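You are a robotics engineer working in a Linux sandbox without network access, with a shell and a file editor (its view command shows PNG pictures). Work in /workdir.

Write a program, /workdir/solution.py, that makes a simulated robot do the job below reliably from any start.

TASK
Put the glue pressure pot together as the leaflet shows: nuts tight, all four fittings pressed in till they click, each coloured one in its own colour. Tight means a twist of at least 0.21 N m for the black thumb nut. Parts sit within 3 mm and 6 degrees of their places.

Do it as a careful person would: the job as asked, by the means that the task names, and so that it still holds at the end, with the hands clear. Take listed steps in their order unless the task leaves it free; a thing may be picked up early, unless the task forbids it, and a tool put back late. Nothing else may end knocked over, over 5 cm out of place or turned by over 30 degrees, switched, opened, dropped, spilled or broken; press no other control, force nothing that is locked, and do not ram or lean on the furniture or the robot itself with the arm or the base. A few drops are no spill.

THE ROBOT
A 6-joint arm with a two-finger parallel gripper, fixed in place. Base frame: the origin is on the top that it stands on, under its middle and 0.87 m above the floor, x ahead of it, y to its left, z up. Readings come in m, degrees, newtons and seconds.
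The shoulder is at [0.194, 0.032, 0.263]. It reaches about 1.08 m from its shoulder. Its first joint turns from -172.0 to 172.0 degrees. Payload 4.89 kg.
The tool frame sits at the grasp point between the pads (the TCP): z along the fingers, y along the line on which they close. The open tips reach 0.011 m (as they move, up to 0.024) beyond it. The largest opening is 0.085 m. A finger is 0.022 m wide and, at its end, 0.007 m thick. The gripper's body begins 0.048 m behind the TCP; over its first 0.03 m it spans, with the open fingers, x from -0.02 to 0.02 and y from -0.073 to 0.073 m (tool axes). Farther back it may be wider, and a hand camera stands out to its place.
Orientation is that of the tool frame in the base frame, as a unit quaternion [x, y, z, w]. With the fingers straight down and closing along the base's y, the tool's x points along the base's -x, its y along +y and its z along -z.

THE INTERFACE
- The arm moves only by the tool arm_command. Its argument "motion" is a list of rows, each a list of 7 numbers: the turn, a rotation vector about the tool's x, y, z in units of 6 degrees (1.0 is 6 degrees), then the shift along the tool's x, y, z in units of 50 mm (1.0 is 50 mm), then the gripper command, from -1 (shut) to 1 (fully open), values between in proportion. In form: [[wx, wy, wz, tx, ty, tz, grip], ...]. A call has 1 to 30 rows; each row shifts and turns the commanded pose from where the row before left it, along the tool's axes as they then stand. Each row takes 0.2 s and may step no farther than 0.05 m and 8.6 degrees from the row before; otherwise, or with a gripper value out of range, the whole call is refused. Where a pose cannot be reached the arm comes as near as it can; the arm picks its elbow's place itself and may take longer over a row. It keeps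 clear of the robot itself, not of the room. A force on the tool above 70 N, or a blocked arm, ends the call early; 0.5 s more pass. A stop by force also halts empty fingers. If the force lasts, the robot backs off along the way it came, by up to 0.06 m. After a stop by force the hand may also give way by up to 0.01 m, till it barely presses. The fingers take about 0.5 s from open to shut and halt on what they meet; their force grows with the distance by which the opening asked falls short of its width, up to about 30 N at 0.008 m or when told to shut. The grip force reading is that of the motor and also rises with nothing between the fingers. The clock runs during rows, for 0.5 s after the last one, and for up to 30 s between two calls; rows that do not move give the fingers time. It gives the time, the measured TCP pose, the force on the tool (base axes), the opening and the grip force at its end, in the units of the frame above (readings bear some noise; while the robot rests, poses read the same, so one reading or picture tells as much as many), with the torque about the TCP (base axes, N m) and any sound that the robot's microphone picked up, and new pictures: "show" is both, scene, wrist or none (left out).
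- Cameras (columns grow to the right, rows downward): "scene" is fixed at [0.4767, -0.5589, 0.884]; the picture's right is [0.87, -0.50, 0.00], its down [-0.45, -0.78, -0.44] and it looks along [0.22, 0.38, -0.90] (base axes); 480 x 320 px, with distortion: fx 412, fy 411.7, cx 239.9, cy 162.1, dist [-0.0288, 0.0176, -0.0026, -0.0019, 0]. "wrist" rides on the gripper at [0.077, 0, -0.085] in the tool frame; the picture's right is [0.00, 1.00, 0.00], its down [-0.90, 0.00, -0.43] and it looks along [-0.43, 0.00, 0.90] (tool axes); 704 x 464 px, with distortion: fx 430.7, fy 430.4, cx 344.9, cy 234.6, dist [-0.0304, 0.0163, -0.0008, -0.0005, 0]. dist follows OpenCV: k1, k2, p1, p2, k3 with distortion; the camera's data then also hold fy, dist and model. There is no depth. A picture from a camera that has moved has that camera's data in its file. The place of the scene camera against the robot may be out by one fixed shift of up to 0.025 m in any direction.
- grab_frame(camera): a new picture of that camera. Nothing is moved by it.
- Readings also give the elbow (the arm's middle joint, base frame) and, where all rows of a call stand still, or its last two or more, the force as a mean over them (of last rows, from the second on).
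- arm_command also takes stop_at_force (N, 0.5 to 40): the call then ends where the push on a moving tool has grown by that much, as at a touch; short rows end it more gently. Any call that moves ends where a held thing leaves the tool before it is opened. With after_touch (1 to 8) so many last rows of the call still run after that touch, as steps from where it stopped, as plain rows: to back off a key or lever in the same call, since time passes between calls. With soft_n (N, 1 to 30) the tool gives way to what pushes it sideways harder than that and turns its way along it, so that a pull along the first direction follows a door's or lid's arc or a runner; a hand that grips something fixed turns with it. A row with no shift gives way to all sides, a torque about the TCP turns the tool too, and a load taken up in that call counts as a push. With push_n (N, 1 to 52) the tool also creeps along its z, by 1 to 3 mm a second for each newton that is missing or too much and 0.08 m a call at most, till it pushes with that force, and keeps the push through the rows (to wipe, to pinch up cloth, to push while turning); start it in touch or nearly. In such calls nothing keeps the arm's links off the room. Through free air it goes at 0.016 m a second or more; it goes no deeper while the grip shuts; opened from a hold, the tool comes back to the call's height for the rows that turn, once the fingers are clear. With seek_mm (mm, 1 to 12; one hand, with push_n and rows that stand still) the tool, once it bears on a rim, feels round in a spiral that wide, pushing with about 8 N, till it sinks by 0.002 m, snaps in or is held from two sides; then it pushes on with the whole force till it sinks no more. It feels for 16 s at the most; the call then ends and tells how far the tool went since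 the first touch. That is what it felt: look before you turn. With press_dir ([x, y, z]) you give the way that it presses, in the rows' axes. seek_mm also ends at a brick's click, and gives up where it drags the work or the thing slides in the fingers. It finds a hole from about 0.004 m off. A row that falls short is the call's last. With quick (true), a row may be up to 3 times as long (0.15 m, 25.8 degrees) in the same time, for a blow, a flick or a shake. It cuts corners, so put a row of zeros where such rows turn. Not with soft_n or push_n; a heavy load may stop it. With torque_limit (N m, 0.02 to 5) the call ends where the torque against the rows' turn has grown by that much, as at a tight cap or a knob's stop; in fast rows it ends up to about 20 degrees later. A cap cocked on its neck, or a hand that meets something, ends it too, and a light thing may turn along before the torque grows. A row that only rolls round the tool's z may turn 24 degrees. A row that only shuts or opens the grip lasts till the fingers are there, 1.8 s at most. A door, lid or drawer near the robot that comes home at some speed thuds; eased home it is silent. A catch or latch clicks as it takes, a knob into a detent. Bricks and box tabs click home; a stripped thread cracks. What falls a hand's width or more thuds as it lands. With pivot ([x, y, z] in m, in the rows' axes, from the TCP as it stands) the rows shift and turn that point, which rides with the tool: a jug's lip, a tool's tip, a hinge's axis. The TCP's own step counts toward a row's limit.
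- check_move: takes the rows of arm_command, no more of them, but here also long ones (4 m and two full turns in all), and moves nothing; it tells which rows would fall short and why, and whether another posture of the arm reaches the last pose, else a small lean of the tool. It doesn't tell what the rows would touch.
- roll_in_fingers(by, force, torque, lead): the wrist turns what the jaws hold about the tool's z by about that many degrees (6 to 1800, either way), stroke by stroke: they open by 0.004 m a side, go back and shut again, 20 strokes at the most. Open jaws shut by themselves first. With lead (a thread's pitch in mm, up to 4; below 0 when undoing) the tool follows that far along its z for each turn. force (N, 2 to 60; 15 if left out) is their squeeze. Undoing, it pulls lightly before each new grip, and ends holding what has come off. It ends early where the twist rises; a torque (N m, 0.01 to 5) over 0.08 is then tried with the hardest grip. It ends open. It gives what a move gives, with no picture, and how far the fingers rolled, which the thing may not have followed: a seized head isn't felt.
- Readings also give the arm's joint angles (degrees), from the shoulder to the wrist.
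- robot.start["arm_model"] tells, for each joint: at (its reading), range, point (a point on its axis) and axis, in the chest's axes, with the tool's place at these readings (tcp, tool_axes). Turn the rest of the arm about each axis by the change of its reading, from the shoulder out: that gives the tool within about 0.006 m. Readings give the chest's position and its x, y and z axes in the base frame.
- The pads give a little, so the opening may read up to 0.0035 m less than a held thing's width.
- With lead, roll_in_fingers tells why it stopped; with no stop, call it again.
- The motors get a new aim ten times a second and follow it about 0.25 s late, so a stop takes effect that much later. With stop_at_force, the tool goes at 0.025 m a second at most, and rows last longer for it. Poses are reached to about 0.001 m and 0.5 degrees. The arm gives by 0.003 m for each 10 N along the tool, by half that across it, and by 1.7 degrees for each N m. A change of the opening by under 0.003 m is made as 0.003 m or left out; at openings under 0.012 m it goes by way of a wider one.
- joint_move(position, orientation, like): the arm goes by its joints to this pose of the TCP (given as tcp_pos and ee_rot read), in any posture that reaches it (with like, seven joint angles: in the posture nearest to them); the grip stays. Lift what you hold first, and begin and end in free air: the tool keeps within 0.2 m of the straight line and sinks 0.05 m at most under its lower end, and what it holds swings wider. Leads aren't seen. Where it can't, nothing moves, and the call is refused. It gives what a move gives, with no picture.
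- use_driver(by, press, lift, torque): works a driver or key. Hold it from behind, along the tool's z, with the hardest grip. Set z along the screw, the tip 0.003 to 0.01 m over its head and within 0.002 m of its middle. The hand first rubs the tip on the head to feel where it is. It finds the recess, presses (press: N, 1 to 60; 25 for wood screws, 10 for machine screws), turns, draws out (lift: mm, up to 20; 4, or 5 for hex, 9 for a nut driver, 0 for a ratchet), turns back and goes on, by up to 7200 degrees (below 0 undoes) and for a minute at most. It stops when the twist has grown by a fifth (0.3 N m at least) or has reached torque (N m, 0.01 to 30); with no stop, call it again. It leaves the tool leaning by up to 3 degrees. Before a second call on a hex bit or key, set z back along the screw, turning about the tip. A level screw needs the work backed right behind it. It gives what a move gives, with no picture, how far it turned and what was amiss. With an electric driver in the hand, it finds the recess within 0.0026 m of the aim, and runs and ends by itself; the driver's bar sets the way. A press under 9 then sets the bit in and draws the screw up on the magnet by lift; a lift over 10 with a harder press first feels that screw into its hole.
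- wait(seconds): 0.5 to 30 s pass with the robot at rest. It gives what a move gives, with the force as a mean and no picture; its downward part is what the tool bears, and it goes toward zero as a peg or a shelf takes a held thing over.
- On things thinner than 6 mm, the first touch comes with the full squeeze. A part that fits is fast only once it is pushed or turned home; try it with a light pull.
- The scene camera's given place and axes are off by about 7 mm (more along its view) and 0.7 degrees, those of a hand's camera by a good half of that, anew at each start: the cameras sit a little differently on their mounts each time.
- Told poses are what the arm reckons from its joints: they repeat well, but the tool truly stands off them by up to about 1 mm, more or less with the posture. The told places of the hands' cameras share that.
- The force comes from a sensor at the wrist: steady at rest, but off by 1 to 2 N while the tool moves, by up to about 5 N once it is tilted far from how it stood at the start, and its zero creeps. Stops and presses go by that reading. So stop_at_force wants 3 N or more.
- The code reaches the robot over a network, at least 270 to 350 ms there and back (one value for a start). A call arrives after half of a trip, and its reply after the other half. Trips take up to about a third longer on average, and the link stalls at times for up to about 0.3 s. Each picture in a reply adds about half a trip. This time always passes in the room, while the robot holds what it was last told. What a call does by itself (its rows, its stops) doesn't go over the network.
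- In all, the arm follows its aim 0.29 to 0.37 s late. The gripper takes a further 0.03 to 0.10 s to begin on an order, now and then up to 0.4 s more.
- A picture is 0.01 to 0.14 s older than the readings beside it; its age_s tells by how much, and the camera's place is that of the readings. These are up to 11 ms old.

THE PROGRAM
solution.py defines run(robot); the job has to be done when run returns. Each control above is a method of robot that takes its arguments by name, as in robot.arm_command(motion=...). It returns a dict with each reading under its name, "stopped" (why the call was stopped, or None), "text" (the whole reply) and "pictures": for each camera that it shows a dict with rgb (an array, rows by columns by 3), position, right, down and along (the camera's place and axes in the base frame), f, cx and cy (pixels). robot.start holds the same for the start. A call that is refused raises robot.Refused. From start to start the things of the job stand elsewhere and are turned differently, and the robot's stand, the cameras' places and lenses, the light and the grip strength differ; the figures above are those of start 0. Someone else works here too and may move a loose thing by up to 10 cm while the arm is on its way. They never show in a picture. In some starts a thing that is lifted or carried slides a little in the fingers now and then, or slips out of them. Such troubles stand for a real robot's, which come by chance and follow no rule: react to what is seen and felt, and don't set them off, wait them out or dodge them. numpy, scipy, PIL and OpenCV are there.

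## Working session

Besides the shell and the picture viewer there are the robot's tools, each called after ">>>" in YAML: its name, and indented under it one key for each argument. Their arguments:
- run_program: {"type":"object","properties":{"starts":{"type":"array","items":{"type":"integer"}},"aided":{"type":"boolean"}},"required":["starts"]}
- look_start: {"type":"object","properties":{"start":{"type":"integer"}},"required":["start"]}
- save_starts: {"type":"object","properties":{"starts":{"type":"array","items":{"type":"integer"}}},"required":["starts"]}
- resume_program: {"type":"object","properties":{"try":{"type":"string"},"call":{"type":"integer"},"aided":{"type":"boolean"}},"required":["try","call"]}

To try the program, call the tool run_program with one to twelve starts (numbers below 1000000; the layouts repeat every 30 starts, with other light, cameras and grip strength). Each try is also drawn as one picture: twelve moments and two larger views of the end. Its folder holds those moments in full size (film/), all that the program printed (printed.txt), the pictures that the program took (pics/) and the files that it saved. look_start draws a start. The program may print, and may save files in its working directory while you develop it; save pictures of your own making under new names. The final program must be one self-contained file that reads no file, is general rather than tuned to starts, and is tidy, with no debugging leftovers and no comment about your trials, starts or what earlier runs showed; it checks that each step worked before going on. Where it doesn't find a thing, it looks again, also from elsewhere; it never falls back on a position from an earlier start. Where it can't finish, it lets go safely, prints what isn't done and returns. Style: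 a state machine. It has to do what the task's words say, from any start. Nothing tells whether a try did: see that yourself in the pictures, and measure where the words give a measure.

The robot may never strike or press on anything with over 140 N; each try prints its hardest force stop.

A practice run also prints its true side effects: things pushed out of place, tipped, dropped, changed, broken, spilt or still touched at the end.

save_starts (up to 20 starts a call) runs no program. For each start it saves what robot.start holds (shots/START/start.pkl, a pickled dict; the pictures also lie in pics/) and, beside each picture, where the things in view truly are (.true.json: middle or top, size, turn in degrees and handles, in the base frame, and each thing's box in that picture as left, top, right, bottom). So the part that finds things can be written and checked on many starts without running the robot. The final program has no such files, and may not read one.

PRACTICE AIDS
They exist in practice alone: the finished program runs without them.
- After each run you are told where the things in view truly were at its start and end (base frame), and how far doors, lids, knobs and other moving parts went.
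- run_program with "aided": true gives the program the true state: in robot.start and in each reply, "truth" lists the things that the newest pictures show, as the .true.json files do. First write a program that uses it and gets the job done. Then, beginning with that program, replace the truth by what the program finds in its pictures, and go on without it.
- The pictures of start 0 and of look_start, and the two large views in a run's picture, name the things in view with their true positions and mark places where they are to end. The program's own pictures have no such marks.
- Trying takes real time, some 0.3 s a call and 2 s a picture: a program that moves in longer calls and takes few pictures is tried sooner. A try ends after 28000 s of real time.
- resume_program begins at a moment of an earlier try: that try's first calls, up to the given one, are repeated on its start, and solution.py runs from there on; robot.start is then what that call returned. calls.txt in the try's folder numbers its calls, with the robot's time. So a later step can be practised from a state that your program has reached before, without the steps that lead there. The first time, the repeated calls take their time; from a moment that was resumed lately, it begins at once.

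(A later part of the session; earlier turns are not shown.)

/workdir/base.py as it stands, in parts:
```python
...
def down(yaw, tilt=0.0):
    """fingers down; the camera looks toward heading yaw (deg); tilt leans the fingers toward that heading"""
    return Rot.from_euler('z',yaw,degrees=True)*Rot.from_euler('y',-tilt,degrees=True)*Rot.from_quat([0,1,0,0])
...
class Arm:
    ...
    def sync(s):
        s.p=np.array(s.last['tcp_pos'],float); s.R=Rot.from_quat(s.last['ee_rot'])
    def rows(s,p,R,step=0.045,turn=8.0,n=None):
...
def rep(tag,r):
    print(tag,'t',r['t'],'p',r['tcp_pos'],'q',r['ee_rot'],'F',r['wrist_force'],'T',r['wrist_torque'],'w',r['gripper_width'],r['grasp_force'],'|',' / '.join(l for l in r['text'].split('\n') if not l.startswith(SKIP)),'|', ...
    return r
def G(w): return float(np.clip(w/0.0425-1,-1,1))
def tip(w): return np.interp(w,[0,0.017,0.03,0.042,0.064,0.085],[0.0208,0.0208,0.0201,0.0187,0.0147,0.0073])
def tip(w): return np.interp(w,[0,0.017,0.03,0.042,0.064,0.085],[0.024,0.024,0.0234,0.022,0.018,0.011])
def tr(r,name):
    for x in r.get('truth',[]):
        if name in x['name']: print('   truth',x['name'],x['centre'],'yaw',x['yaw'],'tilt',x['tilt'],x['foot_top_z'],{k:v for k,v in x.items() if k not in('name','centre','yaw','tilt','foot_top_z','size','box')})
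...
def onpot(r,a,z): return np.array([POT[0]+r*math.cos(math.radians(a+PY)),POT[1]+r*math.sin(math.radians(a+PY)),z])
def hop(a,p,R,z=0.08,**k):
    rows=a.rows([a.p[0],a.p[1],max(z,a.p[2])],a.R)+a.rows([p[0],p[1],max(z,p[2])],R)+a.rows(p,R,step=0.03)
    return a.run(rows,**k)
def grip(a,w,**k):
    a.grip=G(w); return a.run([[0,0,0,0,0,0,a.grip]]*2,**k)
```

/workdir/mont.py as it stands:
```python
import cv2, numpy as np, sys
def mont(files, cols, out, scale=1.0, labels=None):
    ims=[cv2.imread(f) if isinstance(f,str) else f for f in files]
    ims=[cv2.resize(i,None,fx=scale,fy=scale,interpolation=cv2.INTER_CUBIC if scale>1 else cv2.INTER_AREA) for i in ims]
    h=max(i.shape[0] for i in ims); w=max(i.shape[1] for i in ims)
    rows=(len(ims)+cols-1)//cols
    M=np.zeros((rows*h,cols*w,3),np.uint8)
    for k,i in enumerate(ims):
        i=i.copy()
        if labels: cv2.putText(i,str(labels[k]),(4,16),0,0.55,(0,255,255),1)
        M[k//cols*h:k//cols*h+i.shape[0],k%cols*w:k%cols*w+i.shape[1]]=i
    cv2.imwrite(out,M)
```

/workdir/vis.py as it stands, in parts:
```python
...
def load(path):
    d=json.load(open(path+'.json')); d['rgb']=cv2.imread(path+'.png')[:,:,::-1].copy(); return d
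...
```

View /workdir/tmp/o2.png

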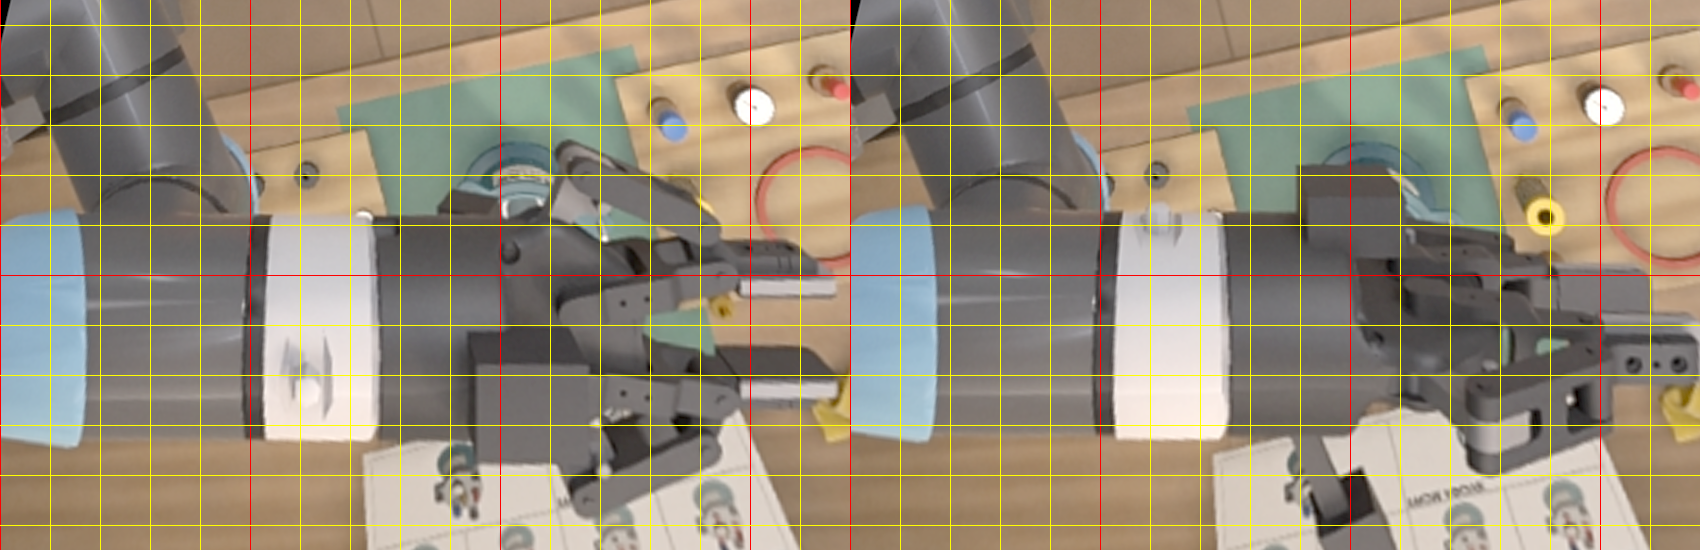

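View /workdir/tmp/o.png

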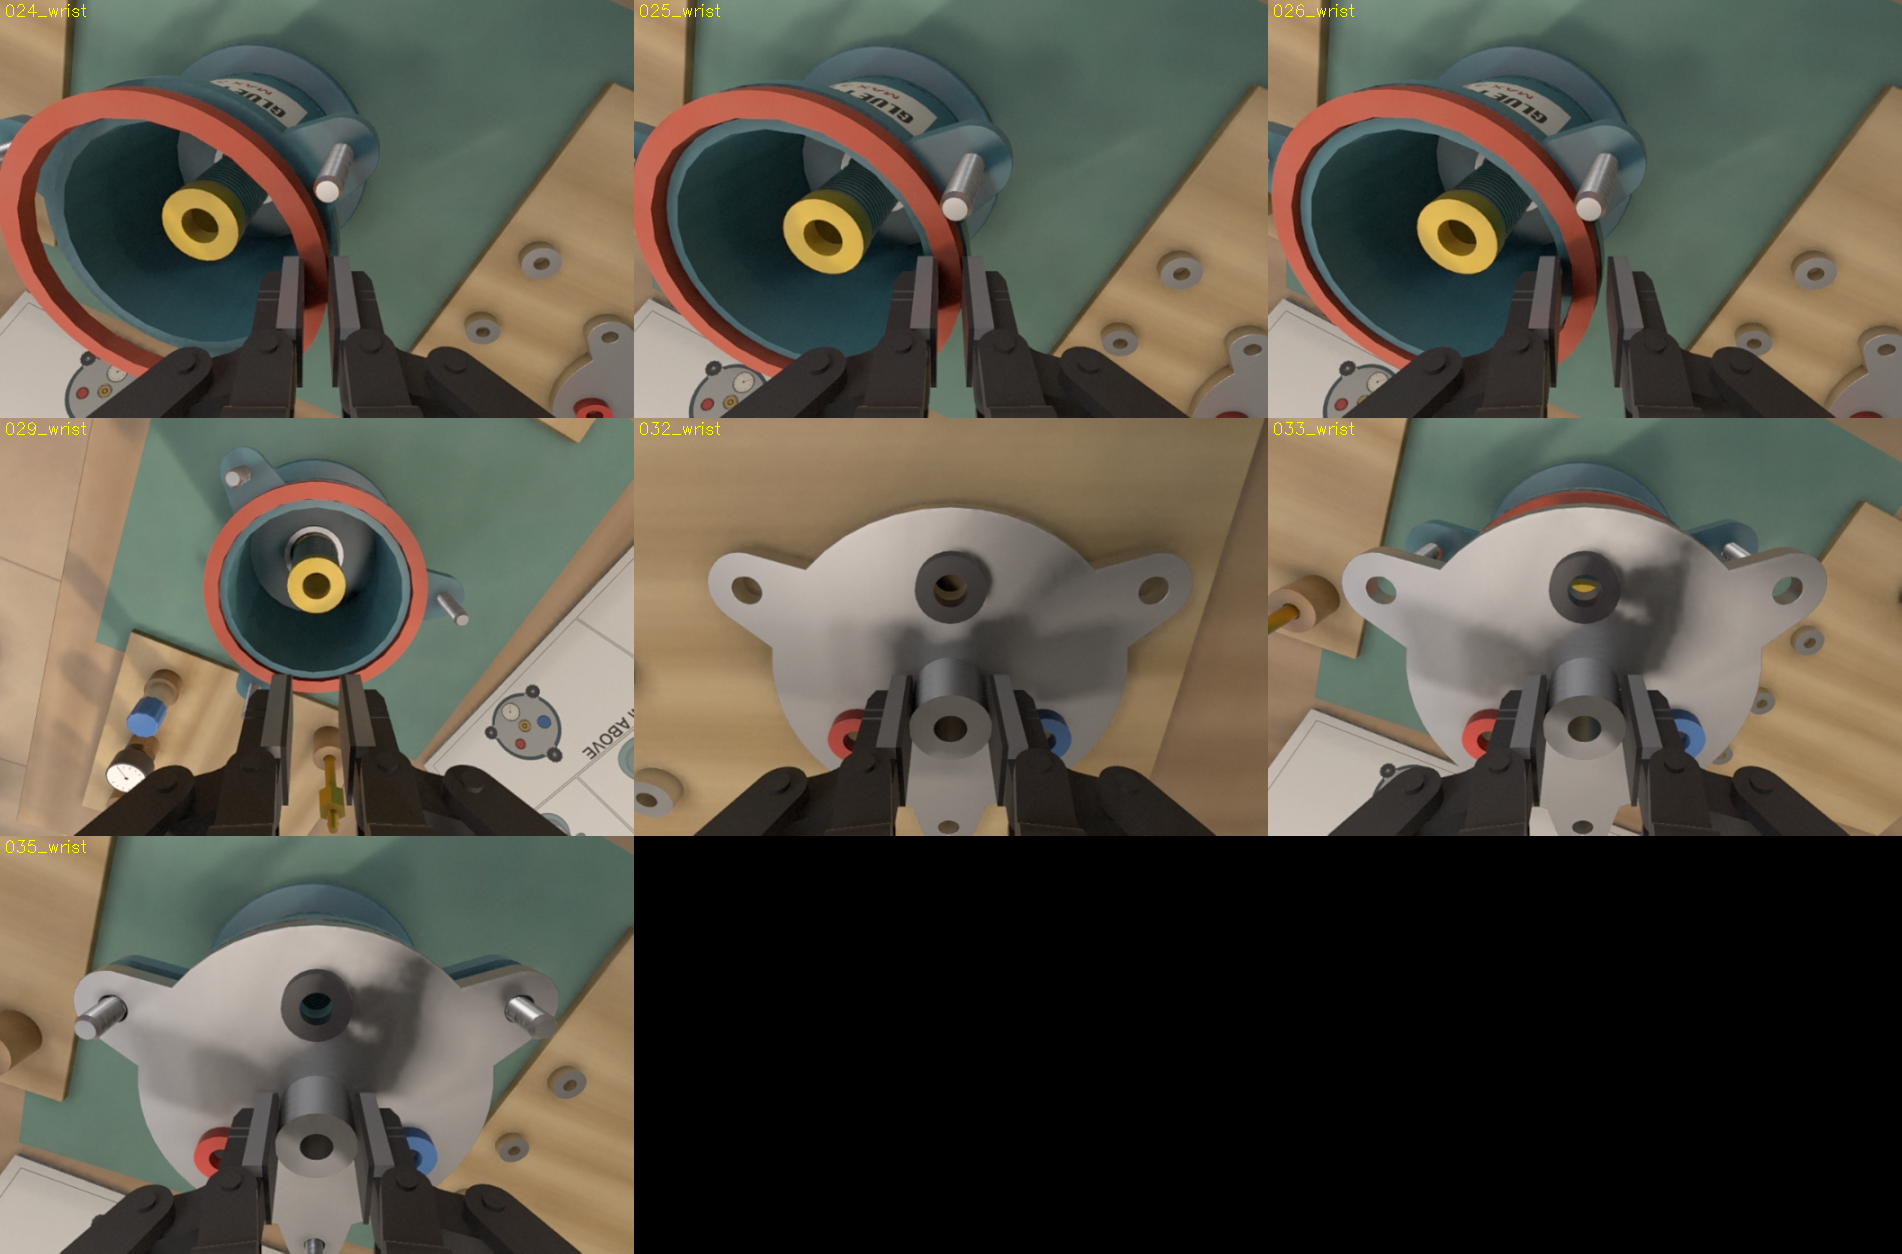

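```bash
cd /workdir; ls; cat base.py; echo ------; cat body.py; echo -----; cat last.sh show.py; ls runs
```

```text
ba2.py
ba_gen.py
ba_lid.py
base.py
body.py
chk.py
fing.py
hand.py
kin.py
last.sh
mont.py
pics
runs
shots
show.py
solution.py
start0
tmp
vis.py
import math, pickle
import numpy as np, cv2
from scipy.spatial.transform import Rotation as Rot
def down(yaw, tilt=0.0):
    """fingers down; the camera looks toward heading yaw (deg); tilt leans the fingers toward that heading"""
    return Rot.from_euler('z',yaw,degrees=True)*Rot.from_euler('y',-tilt,degrees=True)*Rot.from_quat([0,1,0,0])
CAM=np.array([0.077,0,-0.085]); AL=np.array([-0.43,0,0.903])
class Arm:
    def __init__(s,robot):
        s.r=robot; s.last=robot.start; s.grip=1.0
        s.sync()
    def sync(s):
        s.p=np.array(s.last['tcp_pos'],float); s.R=Rot.from_quat(s.last['ee_rot'])
    def rows(s,p,R,step=0.045,turn=8.0,n=None):
        p=np.array(p,float)
        rv=(s.R.inv()*R).as_rotvec()
        n=n or max(1,math.ceil(np.linalg.norm(p-s.p)/step),math.ceil(np.degrees(np.linalg.norm(rv))/turn))
        out=[]
        for i in range(n):
            Ri=s.R*Rot.from_rotvec(rv*i/n)
            out.append([*(np.degrees(rv)/n/6),*(Ri.inv().apply((p-s.p)/n)/0.05),s.grip])
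        s.p=p; s.R=R
        return [[float(v) for v in r] for r in out]
    def run(s,rows,**k):
        while rows:
            part,rows=rows[:30],rows[30:]
            kk=dict(k)
            if rows: kk.pop('show',None)
            s.last=s.r.arm_command(motion=part,**kk)
            if s.last['stopped']: break
        return s.last
    def go(s,p,R=None,step=0.045,turn=8.0,**k):
        R=s.R if R is None else R
        r=s.run(s.rows(p,R,step,turn),**k)
        print('go',np.round(p,4),'->',r['tcp_pos'],'rot err',np.round(np.degrees((R.inv()*Rot.from_quat(r['ee_rot'])).as_rotvec()),2),'F',r['wrist_force'],'t',r['t'],r['stopped'])
        return r
    def look(s,target,yaw,dist,tilt=0.0):
        R=down(yaw,tilt)
        p=np.array(target)-R.apply(AL*dist+CAM)
        s.go(p,R)
        s.r.wait(seconds=0.5)
        return s.r.grab_frame(camera='wrist')
MC=np.array([[0,1,0],[-0.9027,0,-0.4303],[-0.4303,0,0.9027]]).T
def campose(d):
    Rt=Rot.from_matrix(np.array([d['right'],d['down'],d['along']]).T@MC.T)
    return np.array(d['position'])-Rt.apply([0.0767,0,-0.0845]),Rt
SKIP=('t:','tcp_pos','ee_rot','wrist_','gripper_w','grasp_f','joint angles','elbow','joints allow','chest')
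def rep(tag,r):
    print(tag,'t',r['t'],'p',r['tcp_pos'],'q',r['ee_rot'],'F',r['wrist_force'],'T',r['wrist_torque'],'w',r['gripper_width'],r['grasp_force'],'|',' / '.join(l for l in r['text'].split('\n') if not l.startswith(SKIP)),'|',r['stopped'],[k for k in r if k not in ('stopped','text','t','tcp_pos','ee_rot','wrist_force','wrist_torque','gripper_width','grasp_force','joint angles','elbow','chest position','chest axes','pictures',"joints allow a turn about the tool's z of",'truth')])
    return r
def G(w): return float(np.clip(w/0.0425-1,-1,1))
def tip(w): return np.interp(w,[0,0.017,0.03,0.042,0.064,0.085],[0.0208,0.0208,0.0201,0.0187,0.0147,0.0073])
def tip(w): return np.interp(w,[0,0.017,0.03,0.042,0.064,0.085],[0.024,0.024,0.0234,0.022,0.018,0.011])
def tr(r,name):
    for x in r.get('truth',[]):
        if name in x['name']: print('   truth',x['name'],x['centre'],'yaw',x['yaw'],'tilt',x['tilt'],x['foot_top_z'],{k:v for k,v in x.items() if k not in('name','centre','yaw','tilt','foot_top_z','size','box')})
POT=np.array([0.72633,-0.23592]); PY=-21.27
def onpot(r,a,z): return np.array([POT[0]+r*math.cos(math.radians(a+PY)),POT[1]+r*math.sin(math.radians(a+PY)),z])
def hop(a,p,R,z=0.08,**k):
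    rows=a.rows([a.p[0],a.p[1],max(z,a.p[2])],a.R)+a.rows([p[0],p[1],max(z,p[2])],R)+a.rows(p,R,step=0.03)
    return a.run(rows,**k)
def grip(a,w,**k):
    a.grip=G(w); return a.run([[0,0,0,0,0,0,a.grip]]*2,**k)
------
def run(robot):
    a=Arm(robot); a.grip=-1
    d=np.array([math.cos(-0.42),math.sin(-0.42),0])
    R=Rot.from_rotvec(np.cross(d,[0,0,1])*math.radians(11))*down(66)
    g=np.r_[POT,-0.017-0.005]-d*(0.0593-0.0015)
    p=g-R.apply([0,0,0.024])
    r=rep('hover',a.go(p+[0,0,0.012],R,show='wrist')); tr(r,'gasket')
    r=rep('down',a.run(a.rows(p-[0,0,0.002],R,step=0.002),stop_at_force=4,show='wrist')); a.sync(); tr(r,'gasket')
    r=rep('open',grip(a,0.016,show='wrist')); tr(r,'gasket')
    a.go(a.p+[0,0,0.03]); 
    r=rep('up',a.go(np.r_[POT,0.1],down(-20),show='wrist')); tr(r,'gasket')
    # lid
    R=down(-45+90); a.grip=G(0.036)
    p=np.array([0.5362,0.0196,-0.092-0.016+tip(0.026)])
    rep('at',hop(a,p,R))
    r=rep('grip',grip(a,0,show='wrist')); tr(r,'pot lid')
    q=np.r_[POT,p[2]+0.105]; R=down(PY+90)
    r=rep('hover',hop(a,q+[0,0,0.035],R,z=0.07,show='wrist')); tr(r,'pot lid')
    r=rep('down',a.run(a.rows(q-[0,0,0.004],R,step=0.002),stop_at_force=6,show='wrist')); a.sync(); tr(r,'pot lid')
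-----
D=$(ls -d runs/* | tail -1); echo $D; cat $D/printed.txt | cut -c1-${1:-400}; ls $D/pics | grep png | tr '\n' ' '; tail -1 $D/calls.txt
import sys,glob
from mont import *
D=sorted(glob.glob('runs/*'))[-1] if sys.argv[1]=='-' else glob.glob('runs/'+sys.argv[1]+'*')[0]
cols=int(sys.argv[2]); sc=float(sys.argv[3]); ids=sys.argv[4:]
fs=sorted(glob.glob(D+'/pics/*.png'))[2:] if not ids else [D+'/pics/%03d_%s.png'%(int(i.rstrip('s')),'scene' if i.endswith('s') else 'wrist') for i in ids]
g=lambda im: (255*(im/255.)**0.7).astype('uint8')
def rd(f):
    im=g(cv2.imread(f)); return cv2.resize(im,(704,464),interpolation=cv2.INTER_CUBIC) if 'scene' in f else im
mont([rd(f) for f in fs],cols,'tmp/o.png',scale=sc,labels=[f.split('/')[-1][:-4] for f in fs])
002_start1
004_start0
005_start0
006_start0
007_start0
008_start0
```

```bash
cd /workdir; cat vis.py; echo -----; cat ba_lid.py; echo ----; cat kin.py; cat runs/008_start0/calls.txt; cat runs/008_start0/printed.txt | tail -40
```

```text
import json, cv2, numpy as np
from scipy.spatial.transform import Rotation as Rot
from scipy.ndimage import map_coordinates
from scipy.optimize import least_squares
def load(path):
    d=json.load(open(path+'.json')); d['rgb']=cv2.imread(path+'.png')[:,:,::-1].copy(); return d
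class View:
    def __init__(s,d,he=np.zeros(6)):
        s.d=d; s.rgb=d['rgb']; s.f=np.array([d['f'],d['fy']]); s.c=np.array([d['cx'],d['cy']]); s.k=np.array(d['dist'],float)
        s.R0=Rot.from_matrix(np.array([d['right'],d['down'],d['along']]).T).as_matrix(); s.p0=np.array(d['position'],float)
        s.img=cv2.GaussianBlur(s.rgb.astype(np.float32),(0,0),0.6)
        s.set(he)
    def set(s,he):
        s.R=s.R0@Rot.from_rotvec(he[3:]).as_matrix(); s.p=s.p0+s.R0@he[:3]
    def proj(s,P):
        q=(np.asarray(P)-s.p)@s.R
        x=q[...,0]/q[...,2]; y=q[...,1]/q[...,2]; r2=x*x+y*y; k1,k2,p1,p2,_=s.k
        g=1+k1*r2+k2*r2*r2
        return np.stack([x*g+2*p1*x*y+p2*(r2+2*x*x), y*g+p1*(r2+2*y*y)+2*p2*x*y],-1)*s.f+s.c
    def ray(s,uv):
        K=np.array([[s.f[0],0,s.c[0]],[0,s.f[1],s.c[1]],[0,0,1]])
        n=cv2.undistortPoints(np.asarray(uv,float).reshape(-1,1,2),K,s.k).reshape(-1,2)
        return np.c_[n,np.ones(len(n))]@s.R.T
    def hit(s,uv,z):
        r=s.ray(uv); return s.p+r*((z-s.p[2])/r[:,2])[:,None]
    def ortho(s,c,half,res,z):
        g=np.arange(-half,half+res/2,res); X,Y=np.meshgrid(c[0]+g,c[1]-g)
        uv=s.proj(np.stack([X,Y,np.full_like(X,z)],-1)).astype(np.float32)
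        return cv2.remap(s.rgb,uv[...,0],uv[...,1],cv2.INTER_CUBIC)
def circ(c,r,a):
    return np.asarray(c)+r*np.stack([np.cos(a),np.sin(a),0*a],-1)
def edges(v,c,r,a,w=3.0):
    P=v.proj(circ(c,r,a)); T=v.proj(circ(c,r,a+1e-3))-P; T/=np.linalg.norm(T,axis=1)[:,None]
    N=np.c_[T[:,1],-T[:,0]]; N*=np.sign(np.sum(N*(v.proj(circ(c,r*1.01,a))-P),1))[:,None]
    t=np.arange(-w-0.5,w+0.6,0.25)
    S=(P[:,None]+N[:,None]*t[None,:,None])
    pr=np.stack([map_coordinates(v.img[...,k],[S[...,1],S[...,0]],order=3,mode='nearest',prefilter=False) for k in range(3)],-1)
    g=np.linalg.norm(pr[:,2:]-pr[:,:-2],axis=-1)*2; tt=t[1:-1]
    i=np.argmax(g,1); ok=(i>0)&(i<len(tt)-1); i=np.clip(i,1,len(tt)-2); k=np.arange(len(a))
    l,m,rr=g[k,i-1],g[k,i],g[k,i+1]
    off=tt[i]+0.25*0.5*(l-rr)/np.minimum(l-2*m+rr,-1e-6)
    H,W=v.rgb.shape[:2]
    ok&=(P[:,0]>4)&(P[:,0]<W-5)&(P[:,1]>4)&(P[:,1]<H-5)&(m>5)
    return P+N*off[:,None],N,m,ok
def draw(v,circles,sc=3,crop=None,gamma=0.7):
    im=cv2.resize((255*(v.rgb[:,:,::-1]/255.)**gamma).astype('uint8'),None,fx=sc,fy=sc,interpolation=cv2.INTER_CUBIC)
    for c,r in circles:
        P=(v.proj(circ(c,r,np.linspace(0,2*np.pi,int(max(24,r*2500)))))+0.5)*sc-0.5
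        for p in P: 
            if np.all(np.abs(p)<1e4): cv2.circle(im,(int(round(p[0])),int(round(p[1]))),1,(0,255,0),-1)
    return im
-----
from vis import *
from mont import mont
ids=[('005',i) for i in (5,8,12,15,19,24,28,32,35)]+[('004',i) for i in (50,54,58)]
Vs=[View(load('runs/%s_start0/pics/%03d_wrist'%k)) for k in ids]
def blob(v,kind):
    r,g,b=[v.img[...,k] for k in range(3)]
    s=(r-g*1.5)/(r+g+b+20) if kind=='r' else (b-r*1.1)/(r+g+b+20)*(b>g*1.1)
    m=(s>0.02).astype('uint8'); n,l,st,c=cv2.connectedComponentsWithStats(m)
    k=1+np.argmax(st[1:,4]); return c[k]
obs=[(blob(v,'r'),blob(v,'b')) for v in Vs]
def pol(c,r,a,z): return np.array([c[0]+r*np.cos(a),c[1]+r*np.sin(a),z])
def f0(x):
    o=[]
    for v,(a,b) in zip(Vs,obs):
        v.set(x[:6]); o+= [v.proj(pol(x[6:8],0.04,x[8]+np.radians(30),x[9]))-a, v.proj(pol(x[6:8],0.04,x[8]+np.radians(150),x[9]))-b]
    return np.concatenate(o)
s=least_squares(f0,[0]*6+[0.544,0.029,-np.pi/4,-0.109],x_scale=0.01,loss='soft_l1'); print(s.x.round(4),np.std(s.fun))
names=['R_plate','R_ear','r_ear','r_hole','R_port','r_port','r_portin','h_port','r_boss','r_bossin','h_boss']
g0=[0.062,0.074,0.012,0.0045,0.04,0.0108,0.0052,0.005,0.0125,0.005,0.022]
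def model(x):
    c=x[6:8]; y=x[8]; z=x[9]; G=dict(zip(names,x[10:21])); M=[]
    A=np.linspace(0,2*np.pi,36,endpoint=False)
    for k in range(3):
        e=y+np.radians(90+120*k); p=y+np.radians(30+120*k)
        M.append((pol(c,0,0,z),G['R_plate'],p+np.linspace(-.7,.7,24),'far'))
        M.append((pol(c,G['R_ear'],e,z),G['r_ear'],e+np.linspace(-1.2,1.2,12),'far'))
        M.append((pol(c,G['R_ear'],e,z),G['r_hole'],A,'all'))
        M.append((pol(c,G['R_port'],p,z+G['h_port']),G['r_port'],A,'far'))
        M.append((pol(c,G['R_port'],p,z+G['h_port']),G['r_portin'],A,'all'))
    M.append((pol(c,0,0,z+G['h_boss']),G['r_boss'],A,'all'))
    M.append((pol(c,0,0,z+G['h_boss']),G['r_bossin'],A,'all'))
    return M
x=np.r_[s.x[:9],s.x[9]-0.004,g0,np.zeros(3*len(Vs))]
def setv(x,i):
    Vs[i].set(x[:6]); Vs[i].p=Vs[i].p+x[21+3*i:24+3*i]
for w in (4,3,2,1.5,1.5):
    E=[]
    for i,v in enumerate(Vs):
        setv(x,i)
        for j,(c,r,a,mode) in enumerate(model(x)):
            P,N,m,ok=edges(v,c,r,a,w)
            if mode=='far':
                d=circ(c,r,a)-v.p; ok&=(np.cos(a)*d[:,0]+np.sin(a)*d[:,1])>-0.01
            E.append((i,j,ok,P[ok],N[ok]))
    def f(x):
        M=model(x); o=[]
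        for i in range(len(Vs)): setv(x,i)
        for i,j,ok,P,N in E:
            c,r,a,_=M[j]; o.append(np.sum((Vs[i].proj(circ(c,r,a[ok]))-P)*N,1))
        return np.r_[np.concatenate(o),x[21:]/0.001]
    s=least_squares(f,x,x_scale=0.001,loss='soft_l1',f_scale=0.3,max_nfev=8); x=s.x
    print(w,'he',(x[:3]*1e3).round(2),np.degrees(x[3:6]).round(3),'pose',x[6:8].round(4),np.degrees(x[8]).round(2),x[9].round(4),'mad',np.median(np.abs(s.fun)).round(3))
print(dict(zip(names,(x[10:21]*1e3).round(2).tolist()))); print((x[21:].reshape(-1,3)*1e3).round(2))
np.save('tmp/he0.npy',x[:6])
mont([draw(Vs[i],[(c,r) for c,r,_,_ in model(x)],3)[100:1100,500:1600] for i in (0,7)],2,'tmp/o.png',scale=0.9)
----
import numpy as np, pickle
from scipy.spatial.transform import Rotation as Rot
from base import down
d=pickle.load(open('shots/0/start.pkl','rb')); m=d['arm_model']
J=[0,1,3,4,5,6]; at=np.radians(m['at'])[J]; P=np.array(m['point'])[J]+d['chest position']; A=np.array(m['axis'])[J]; lim=np.radians(m['range'])[J]
tcp=np.array(m['tcp'])+d['chest position']; TA=np.array(m['tool_axes']).T
def fk(q):
    R=np.eye(3); t=np.zeros(3); ps=[]; ax=[]
    for i in range(6):
        ps.append(R@P[i]+t); ax.append(R@A[i])
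        Ri=Rot.from_rotvec(A[i]*(q[i]-at[i])).as_matrix(); t=R@(P[i]-Ri@P[i])+t; R=R@Ri
    return R@tcp+t,R@TA,np.array(ps),np.array(ax)
def ik(p,R,q):
    q=q.copy()
    for it in range(60):
        p0,R0,ps,ax=fk(q); e=np.r_[p-p0,0.3*Rot.from_matrix(R@R0.T).as_rotvec()]
        if np.linalg.norm(e)<1e-4: return q
        Jm=np.r_[np.cross(ax,p0-ps).T,0.3*ax.T]
        dq=np.linalg.solve(Jm.T@Jm+1e-5*np.eye(6),Jm.T@e); q=np.clip(q+dq*min(1,0.4/np.abs(dq).max()),lim[:,0],lim[:,1])
    return None
if __name__=='__main__':
  q0=np.radians([-35,50,60,100,90,0])
  for name,tip in (('red',[0.918,-0.532,-0.088]),('red far',[0.935,-0.527,-0.088]),('gauge',[0.858,-0.472,-0.09]),('gasket',[0.928,-0.388,-0.12]),('riser',[0.914,-0.288,-0.045])):
    for yaw in (-60,-45,-32,-20,-5):
      for t in range(0,70,2):
        R=down(yaw,t).as_matrix(); p=np.array(tip)-R[:,2]*0.016
        q=ik(p,R,q0)
        if q is not None and q[2]>np.radians(8):
            print(name,yaw,t,np.degrees(q).round(),fk(q)[2][3:].round(3).tolist()); break
      else: print(name,yaw,'none')
1 2.4 s arm_command
2 5.6 s arm_command
3 9.1 s arm_command
4 12.6 s arm_command
5 15.8 s arm_command
6 19.6 s arm_command
7 21.8 s arm_command
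8 25.5 s arm_command
9 28.2 s arm_command
10 29.9 s arm_command
11 31.5 s arm_command
12 36.4 s arm_command
13 37.9 s arm_command
14 39.7 s arm_command
15 41.0 s arm_command
16 44.7 s arm_command
17 46.4 s arm_command
18 49.0 s arm_command
19 50.7 s arm_command
20 52.0 s arm_command
21 55.2 s arm_command
22 59.8 s arm_command
23 61.4 s arm_command
24 65.1 s arm_command
25 70.3 s arm_command
go [ 0.6694 -0.2105  0.0136] -> [0.6693, -0.2103, 0.0134] rot err [ 0.04 -0.38 -0.1 ] F [0.1, 0.1, -0.6] t 46.4 None
hover t 46.4 p [0.6693, -0.2103, 0.0134] q [-0.543, 0.834, -0.079, 0.055] F [0.1, 0.1, -0.6] T [0.0, 0.0, 0.0] w 0.0096 29.5 |  | None []
   truth lid gasket [0.727, -0.235, -0.008] yaw -46.0 tilt 1 [-0.014, -0.003] {}
down t 49.0 p [0.6692, -0.2102, 0.0026] q [-0.543, 0.834, -0.078, 0.053] F [-0.3, -0.2, 0.9] T [0.04, -0.04, 0.02] w 0.0096 29.9 | stopped in row 7: the force on the tool changed by as much as was asked; the commanded pose now lies on the row's line, as far along as the tool got | stopped in row 7: the force on the tool changed by as much as was asked; the commanded pose now lies on the row's line, as far along as the tool got ['stopped in row 7']
   truth lid gasket [0.727, -0.236, -0.019] yaw -46.0 tilt 1 [-0.024, -0.013] {}
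open t 50.7 p [0.6692, -0.2102, 0.0026] q [-0.543, 0.834, -0.078, 0.053] F [-0.4, 0.1, 0.5] T [0.0, -0.04, 0.01] w 0.0163 0.1 | mean force: [-0.24, 0.05, 0.28] | None ['mean force']
   truth lid gasket [0.727, -0.235, -0.021] yaw -46.0 tilt 0 [-0.025, -0.017] {}
go [ 0.6692 -0.2102  0.0326] -> [0.6691, -0.2104, 0.0328] rot err [0. 0. 0.] F [0.0, 0.0, -1.2] t 52.0 None
go [ 0.7263 -0.2359  0.1   ] -> [0.7257, -0.236, 0.1001] rot err [0.25 0.07 0.15] F [0.2, -0.4, -0.3] t 55.2 None
up t 55.2 p [0.7257, -0.236, 0.1001] q [0.175, 0.985, -0.002, -0.001] F [0.2, -0.4, -0.3] T [0.06, 0.02, 0.0] w 0.0163 0.1 |  | None []
   truth lid gasket [0.727, -0.235, -0.021] yaw -46.0 tilt 0 [-0.025, -0.017] {}
at t 59.8 p [0.5364, 0.0191, -0.085] q [-0.383, 0.924, -0.002, 0.001] F [-0.1, -0.1, 0.4] T [0.04, -0.03, 0.01] w 0.0364 0.1 |  | None []
grip t 61.4 p [0.5364, 0.0191, -0.0852] q [-0.382, 0.924, -0.002, 0.001] F [0.1, 0.0, 0.1] T [-0.1, -0.15, -0.02] w 0.026 29.7 | mean force: [-0.57, 0.34, 0.95] | None ['mean force']
   truth pressure pot lid [0.545, 0.028, -0.107] yaw -45.0 tilt 0 [-0.122, -0.092] {}
hover t 65.1 p [0.7256, -0.2363, 0.0556] q [-0.563, 0.826, -0.001, 0.0] F [-0.2, -0.3, -3.3] T [0.03, -0.04, 0.02] w 0.026 29.7 |  | None []
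   truth pressure pot lid [0.73, -0.225, 0.034] yaw -21.0 tilt 0 [0.019, 0.049] {}
down t 70.3 p [0.7256, -0.2362, 0.0199] q [-0.563, 0.826, -0.001, 0.0] F [-0.1, -0.2, -2.6] T [0.02, -0.08, 0.01] w 0.026 30.1 | stopped in row 20: the force on the tool changed by as much as was asked; the commanded pose now lies on the row's line, as far along as the tool got | stopped in row 20: the force on the tool changed by as much as was asked; the commanded pose now lies on the row's line, as far along as the tool got ['stopped in row 20']
   truth pressure pot lid [0.73, -0.224, -0.002] yaw -21.0 tilt 0 [-0.017, 0.013] {}
```

View /workdir/start0/pics/000_scene.png

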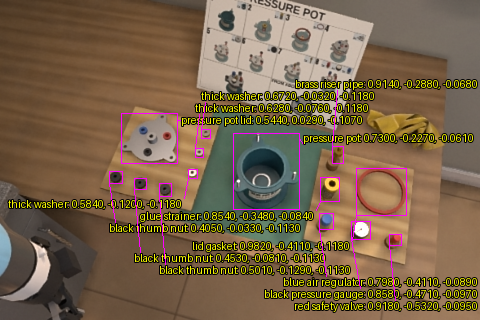

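```bash
cd /workdir; ls runs/008_start0 runs/008_start0/pics start0 start0/pics; python -c "
import json
d=json.load(open('shots/0/pics/000_scene.true.json')) if __import__('os').path.exists('shots/0/pics/000_scene.true.json') else None
print(d)
"; ls shots/0 shots/0/pics
```

```text
runs/008_start0:
calls.txt
film
film.png
pics
printed.txt
solution.py

runs/008_start0/pics:
023_scene.json
023_scene.png
023_wrist.json
023_wrist.png
024_wrist.json
024_wrist.png
025_wrist.json
025_wrist.png
026_wrist.json
026_wrist.png
029_wrist.json
029_wrist.png
032_wrist.json
032_wrist.png
033_wrist.json
033_wrist.png
035_wrist.json
035_wrist.png

start0:
pics

start0/pics:
000_scene.json
000_scene.png
000_wrist.json
000_wrist.png
{'time_s': 0.0, 'things': [{'name': 'pressure pot', 'centre': [0.73, -0.227, -0.061], 'size': [0.157, 0.158, 0.137], 'yaw': -21.0, 'tilt': 0, 'foot_top_z': [-0.13, 0.007], 'box': [233, 133, 299, 209]}, {'name': 'glue strainer', 'centre': [0.854, -0.348, -0.084], 'size': [0.036, 0.036, 0.076], 'yaw': -45.0, 'tilt': 0, 'foot_top_z': [-0.122, -0.046], 'box': [320, 177, 339, 201]}, {'name': 'lid gasket', 'centre': [0.982, -0.411, -0.118], 'size': [0.127, 0.127, 0.008], 'yaw': -45.0, 'tilt': 0, 'foot_top_z': [-0.122, -0.114], 'box': [356, 168, 406, 215]}, {'name': 'pressure pot lid', 'centre': [0.544, 0.029, -0.107], 'size': [0.156, 0.152, 0.03], 'yaw': -45.0, 'tilt': 0, 'foot_top_z': [-0.122, -0.092], 'box': [121, 113, 177, 163]}, {'name': 'thick washer', 'centre': [0.584, -0.12, -0.118], 'size': [0.022, 0.022, 0.008], 'yaw': -45.0, 'tilt': 0, 'foot_top_z': [-0.122, -0.114], 'box': [188, 169, 197, 178]}, {'name': 'thick washer', 'centre': [0.628, -0.076, -0.118], 'size': [0.022, 0.022, 0.008], 'yaw': -45.0, 'tilt': 0, 'foot_top_z': [-0.122, -0.114], 'box': [195,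 148, 203, 157]}, {'name': 'thick washer', 'centre': [0.672, -0.032, -0.118], 'size': [0.022, 0.022, 0.008], 'yaw': -45.0, 'tilt': 0, 'foot_top_z': [-0.122, -0.114], 'box': [201, 129, 210, 138]}, {'name': 'black thumb nut', 'centre': [0.405, -0.033, -0.113], 'size': [0.03, 0.03, 0.017], 'yaw': -45.0, 'tilt': 0, 'foot_top_z': [-0.122, -0.105], 'box': [109, 171, 122, 183]}, {'name': 'black thumb nut', 'centre': [0.453, -0.081, -0.113], 'size': [0.03, 0.03, 0.017], 'yaw': -45.0, 'tilt': 0, 'foot_top_z': [-0.122, -0.105], 'box': [134, 178, 146, 189]}, {'name': 'black thumb nut', 'centre': [0.501, -0.129, -0.113], 'size': [0.03, 0.03, 0.017], 'yaw': -45.0, 'tilt': 0, 'foot_top_z': [-0.122, -0.105], 'box': [159, 183, 171, 196]}, {'name': 'blue air regulator', 'centre': [0.798, -0.411, -0.089], 'size': [0.026, 0.026, 0.059], 'yaw': -45.0, 'tilt': 0, 'foot_top_z': [-0.119, -0.06], 'box': [319, 213, 333, 229]}, {'name': 'black pressure gauge', 'centre': [0.858, -0.471, -0.097], 'size': [0.04, 0.04, 0.043], 'yaw': -45.0, 'tilt': 0, 'foot_top_z': [-0.119, -0.076], 'box': [351, 221, 370, 239]}, {'name': 'red safety valve', 'centre': [0.918, -0.532, -0.095], 'size': [0.018, 0.02, 0.047], 'yaw': -45.0, 'tilt': 0, 'foot_top_z': [-0.119, -0.072], 'box': [389, 234, 401, 245]}, {'name': 'brass riser pipe', 'centre': [0.914, -0.288, -0.068], 'size': [0.021, 0.024, 0.107], 'yaw': -45.0, 'tilt': 0, 'foot_top_z': [-0.122, -0.015], 'box': [332, 146, 343, 163]}]}
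shots/0:
pics
start.pkl

shots/0/pics:
000_scene.json
000_scene.png
000_scene.true.json
000_wrist.json
000_wrist.png
000_wrist.true.json
```

```bash
cd /workdir; cat > body.py <<'EOF'
def run(robot):
    a=Arm(robot); a.grip=-1
    r=rep('open',grip(a,0.036))
    W=np.array([0.62807,-0.07632]); dW=np.array([0.04384,0.04384])
    for k,(i,ang) in enumerate(((1,90),(0,210),(-1,330))):
        R=down(-30); a.grip=G(0.036)
        p=np.r_[W+i*dW,-0.122+0.002+tip(0.022)]
        rep('at',hop(a,p,R,z=0.07,show='wrist'))
        r=rep('grip',grip(a,0,show='wrist')); tr(r,'washer')
        q=onpot(0.076,ang,-0.009+0.002+tip(0.022))
        r=rep('hover',hop(a,q+[0,0,0.024],R,z=0.07,show='wrist')); tr(r,'washer')
        r=rep('down',a.run(a.rows(q-[0,0,0.003],R,step=0.002),stop_at_force=5,show='wrist')); a.sync(); tr(r,'washer')
        r=rep('open',grip(a,0.032))
    N=np.array([0.45358,-0.08156]); dN=np.array([0.04808,-0.04808])
    R=down(-30); a.grip=G(0.044)
    p=np.r_[N+dN,-0.1052-0.011+tip(0.03)]
    rep('at',hop(a,p,R,z=0.07,show='wrist'))
    r=rep('grip',grip(a,0,show='wrist')); tr(r,'nut')
    q=onpot(0.076,210,0.0074+0.006+tip(0.03))
    r=rep('hover',hop(a,q+[0,0,0.008],R,z=0.08,show='wrist')); tr(r,'nut')
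    r=rep('down',a.run(a.rows(q-[0,0,0.006],R,step=0.001),stop_at_force=4,show='wrist')); a.sync(); tr(r,'nut')
EOF
cat base.py body.py > solution.py
```

```text
(no output)
```

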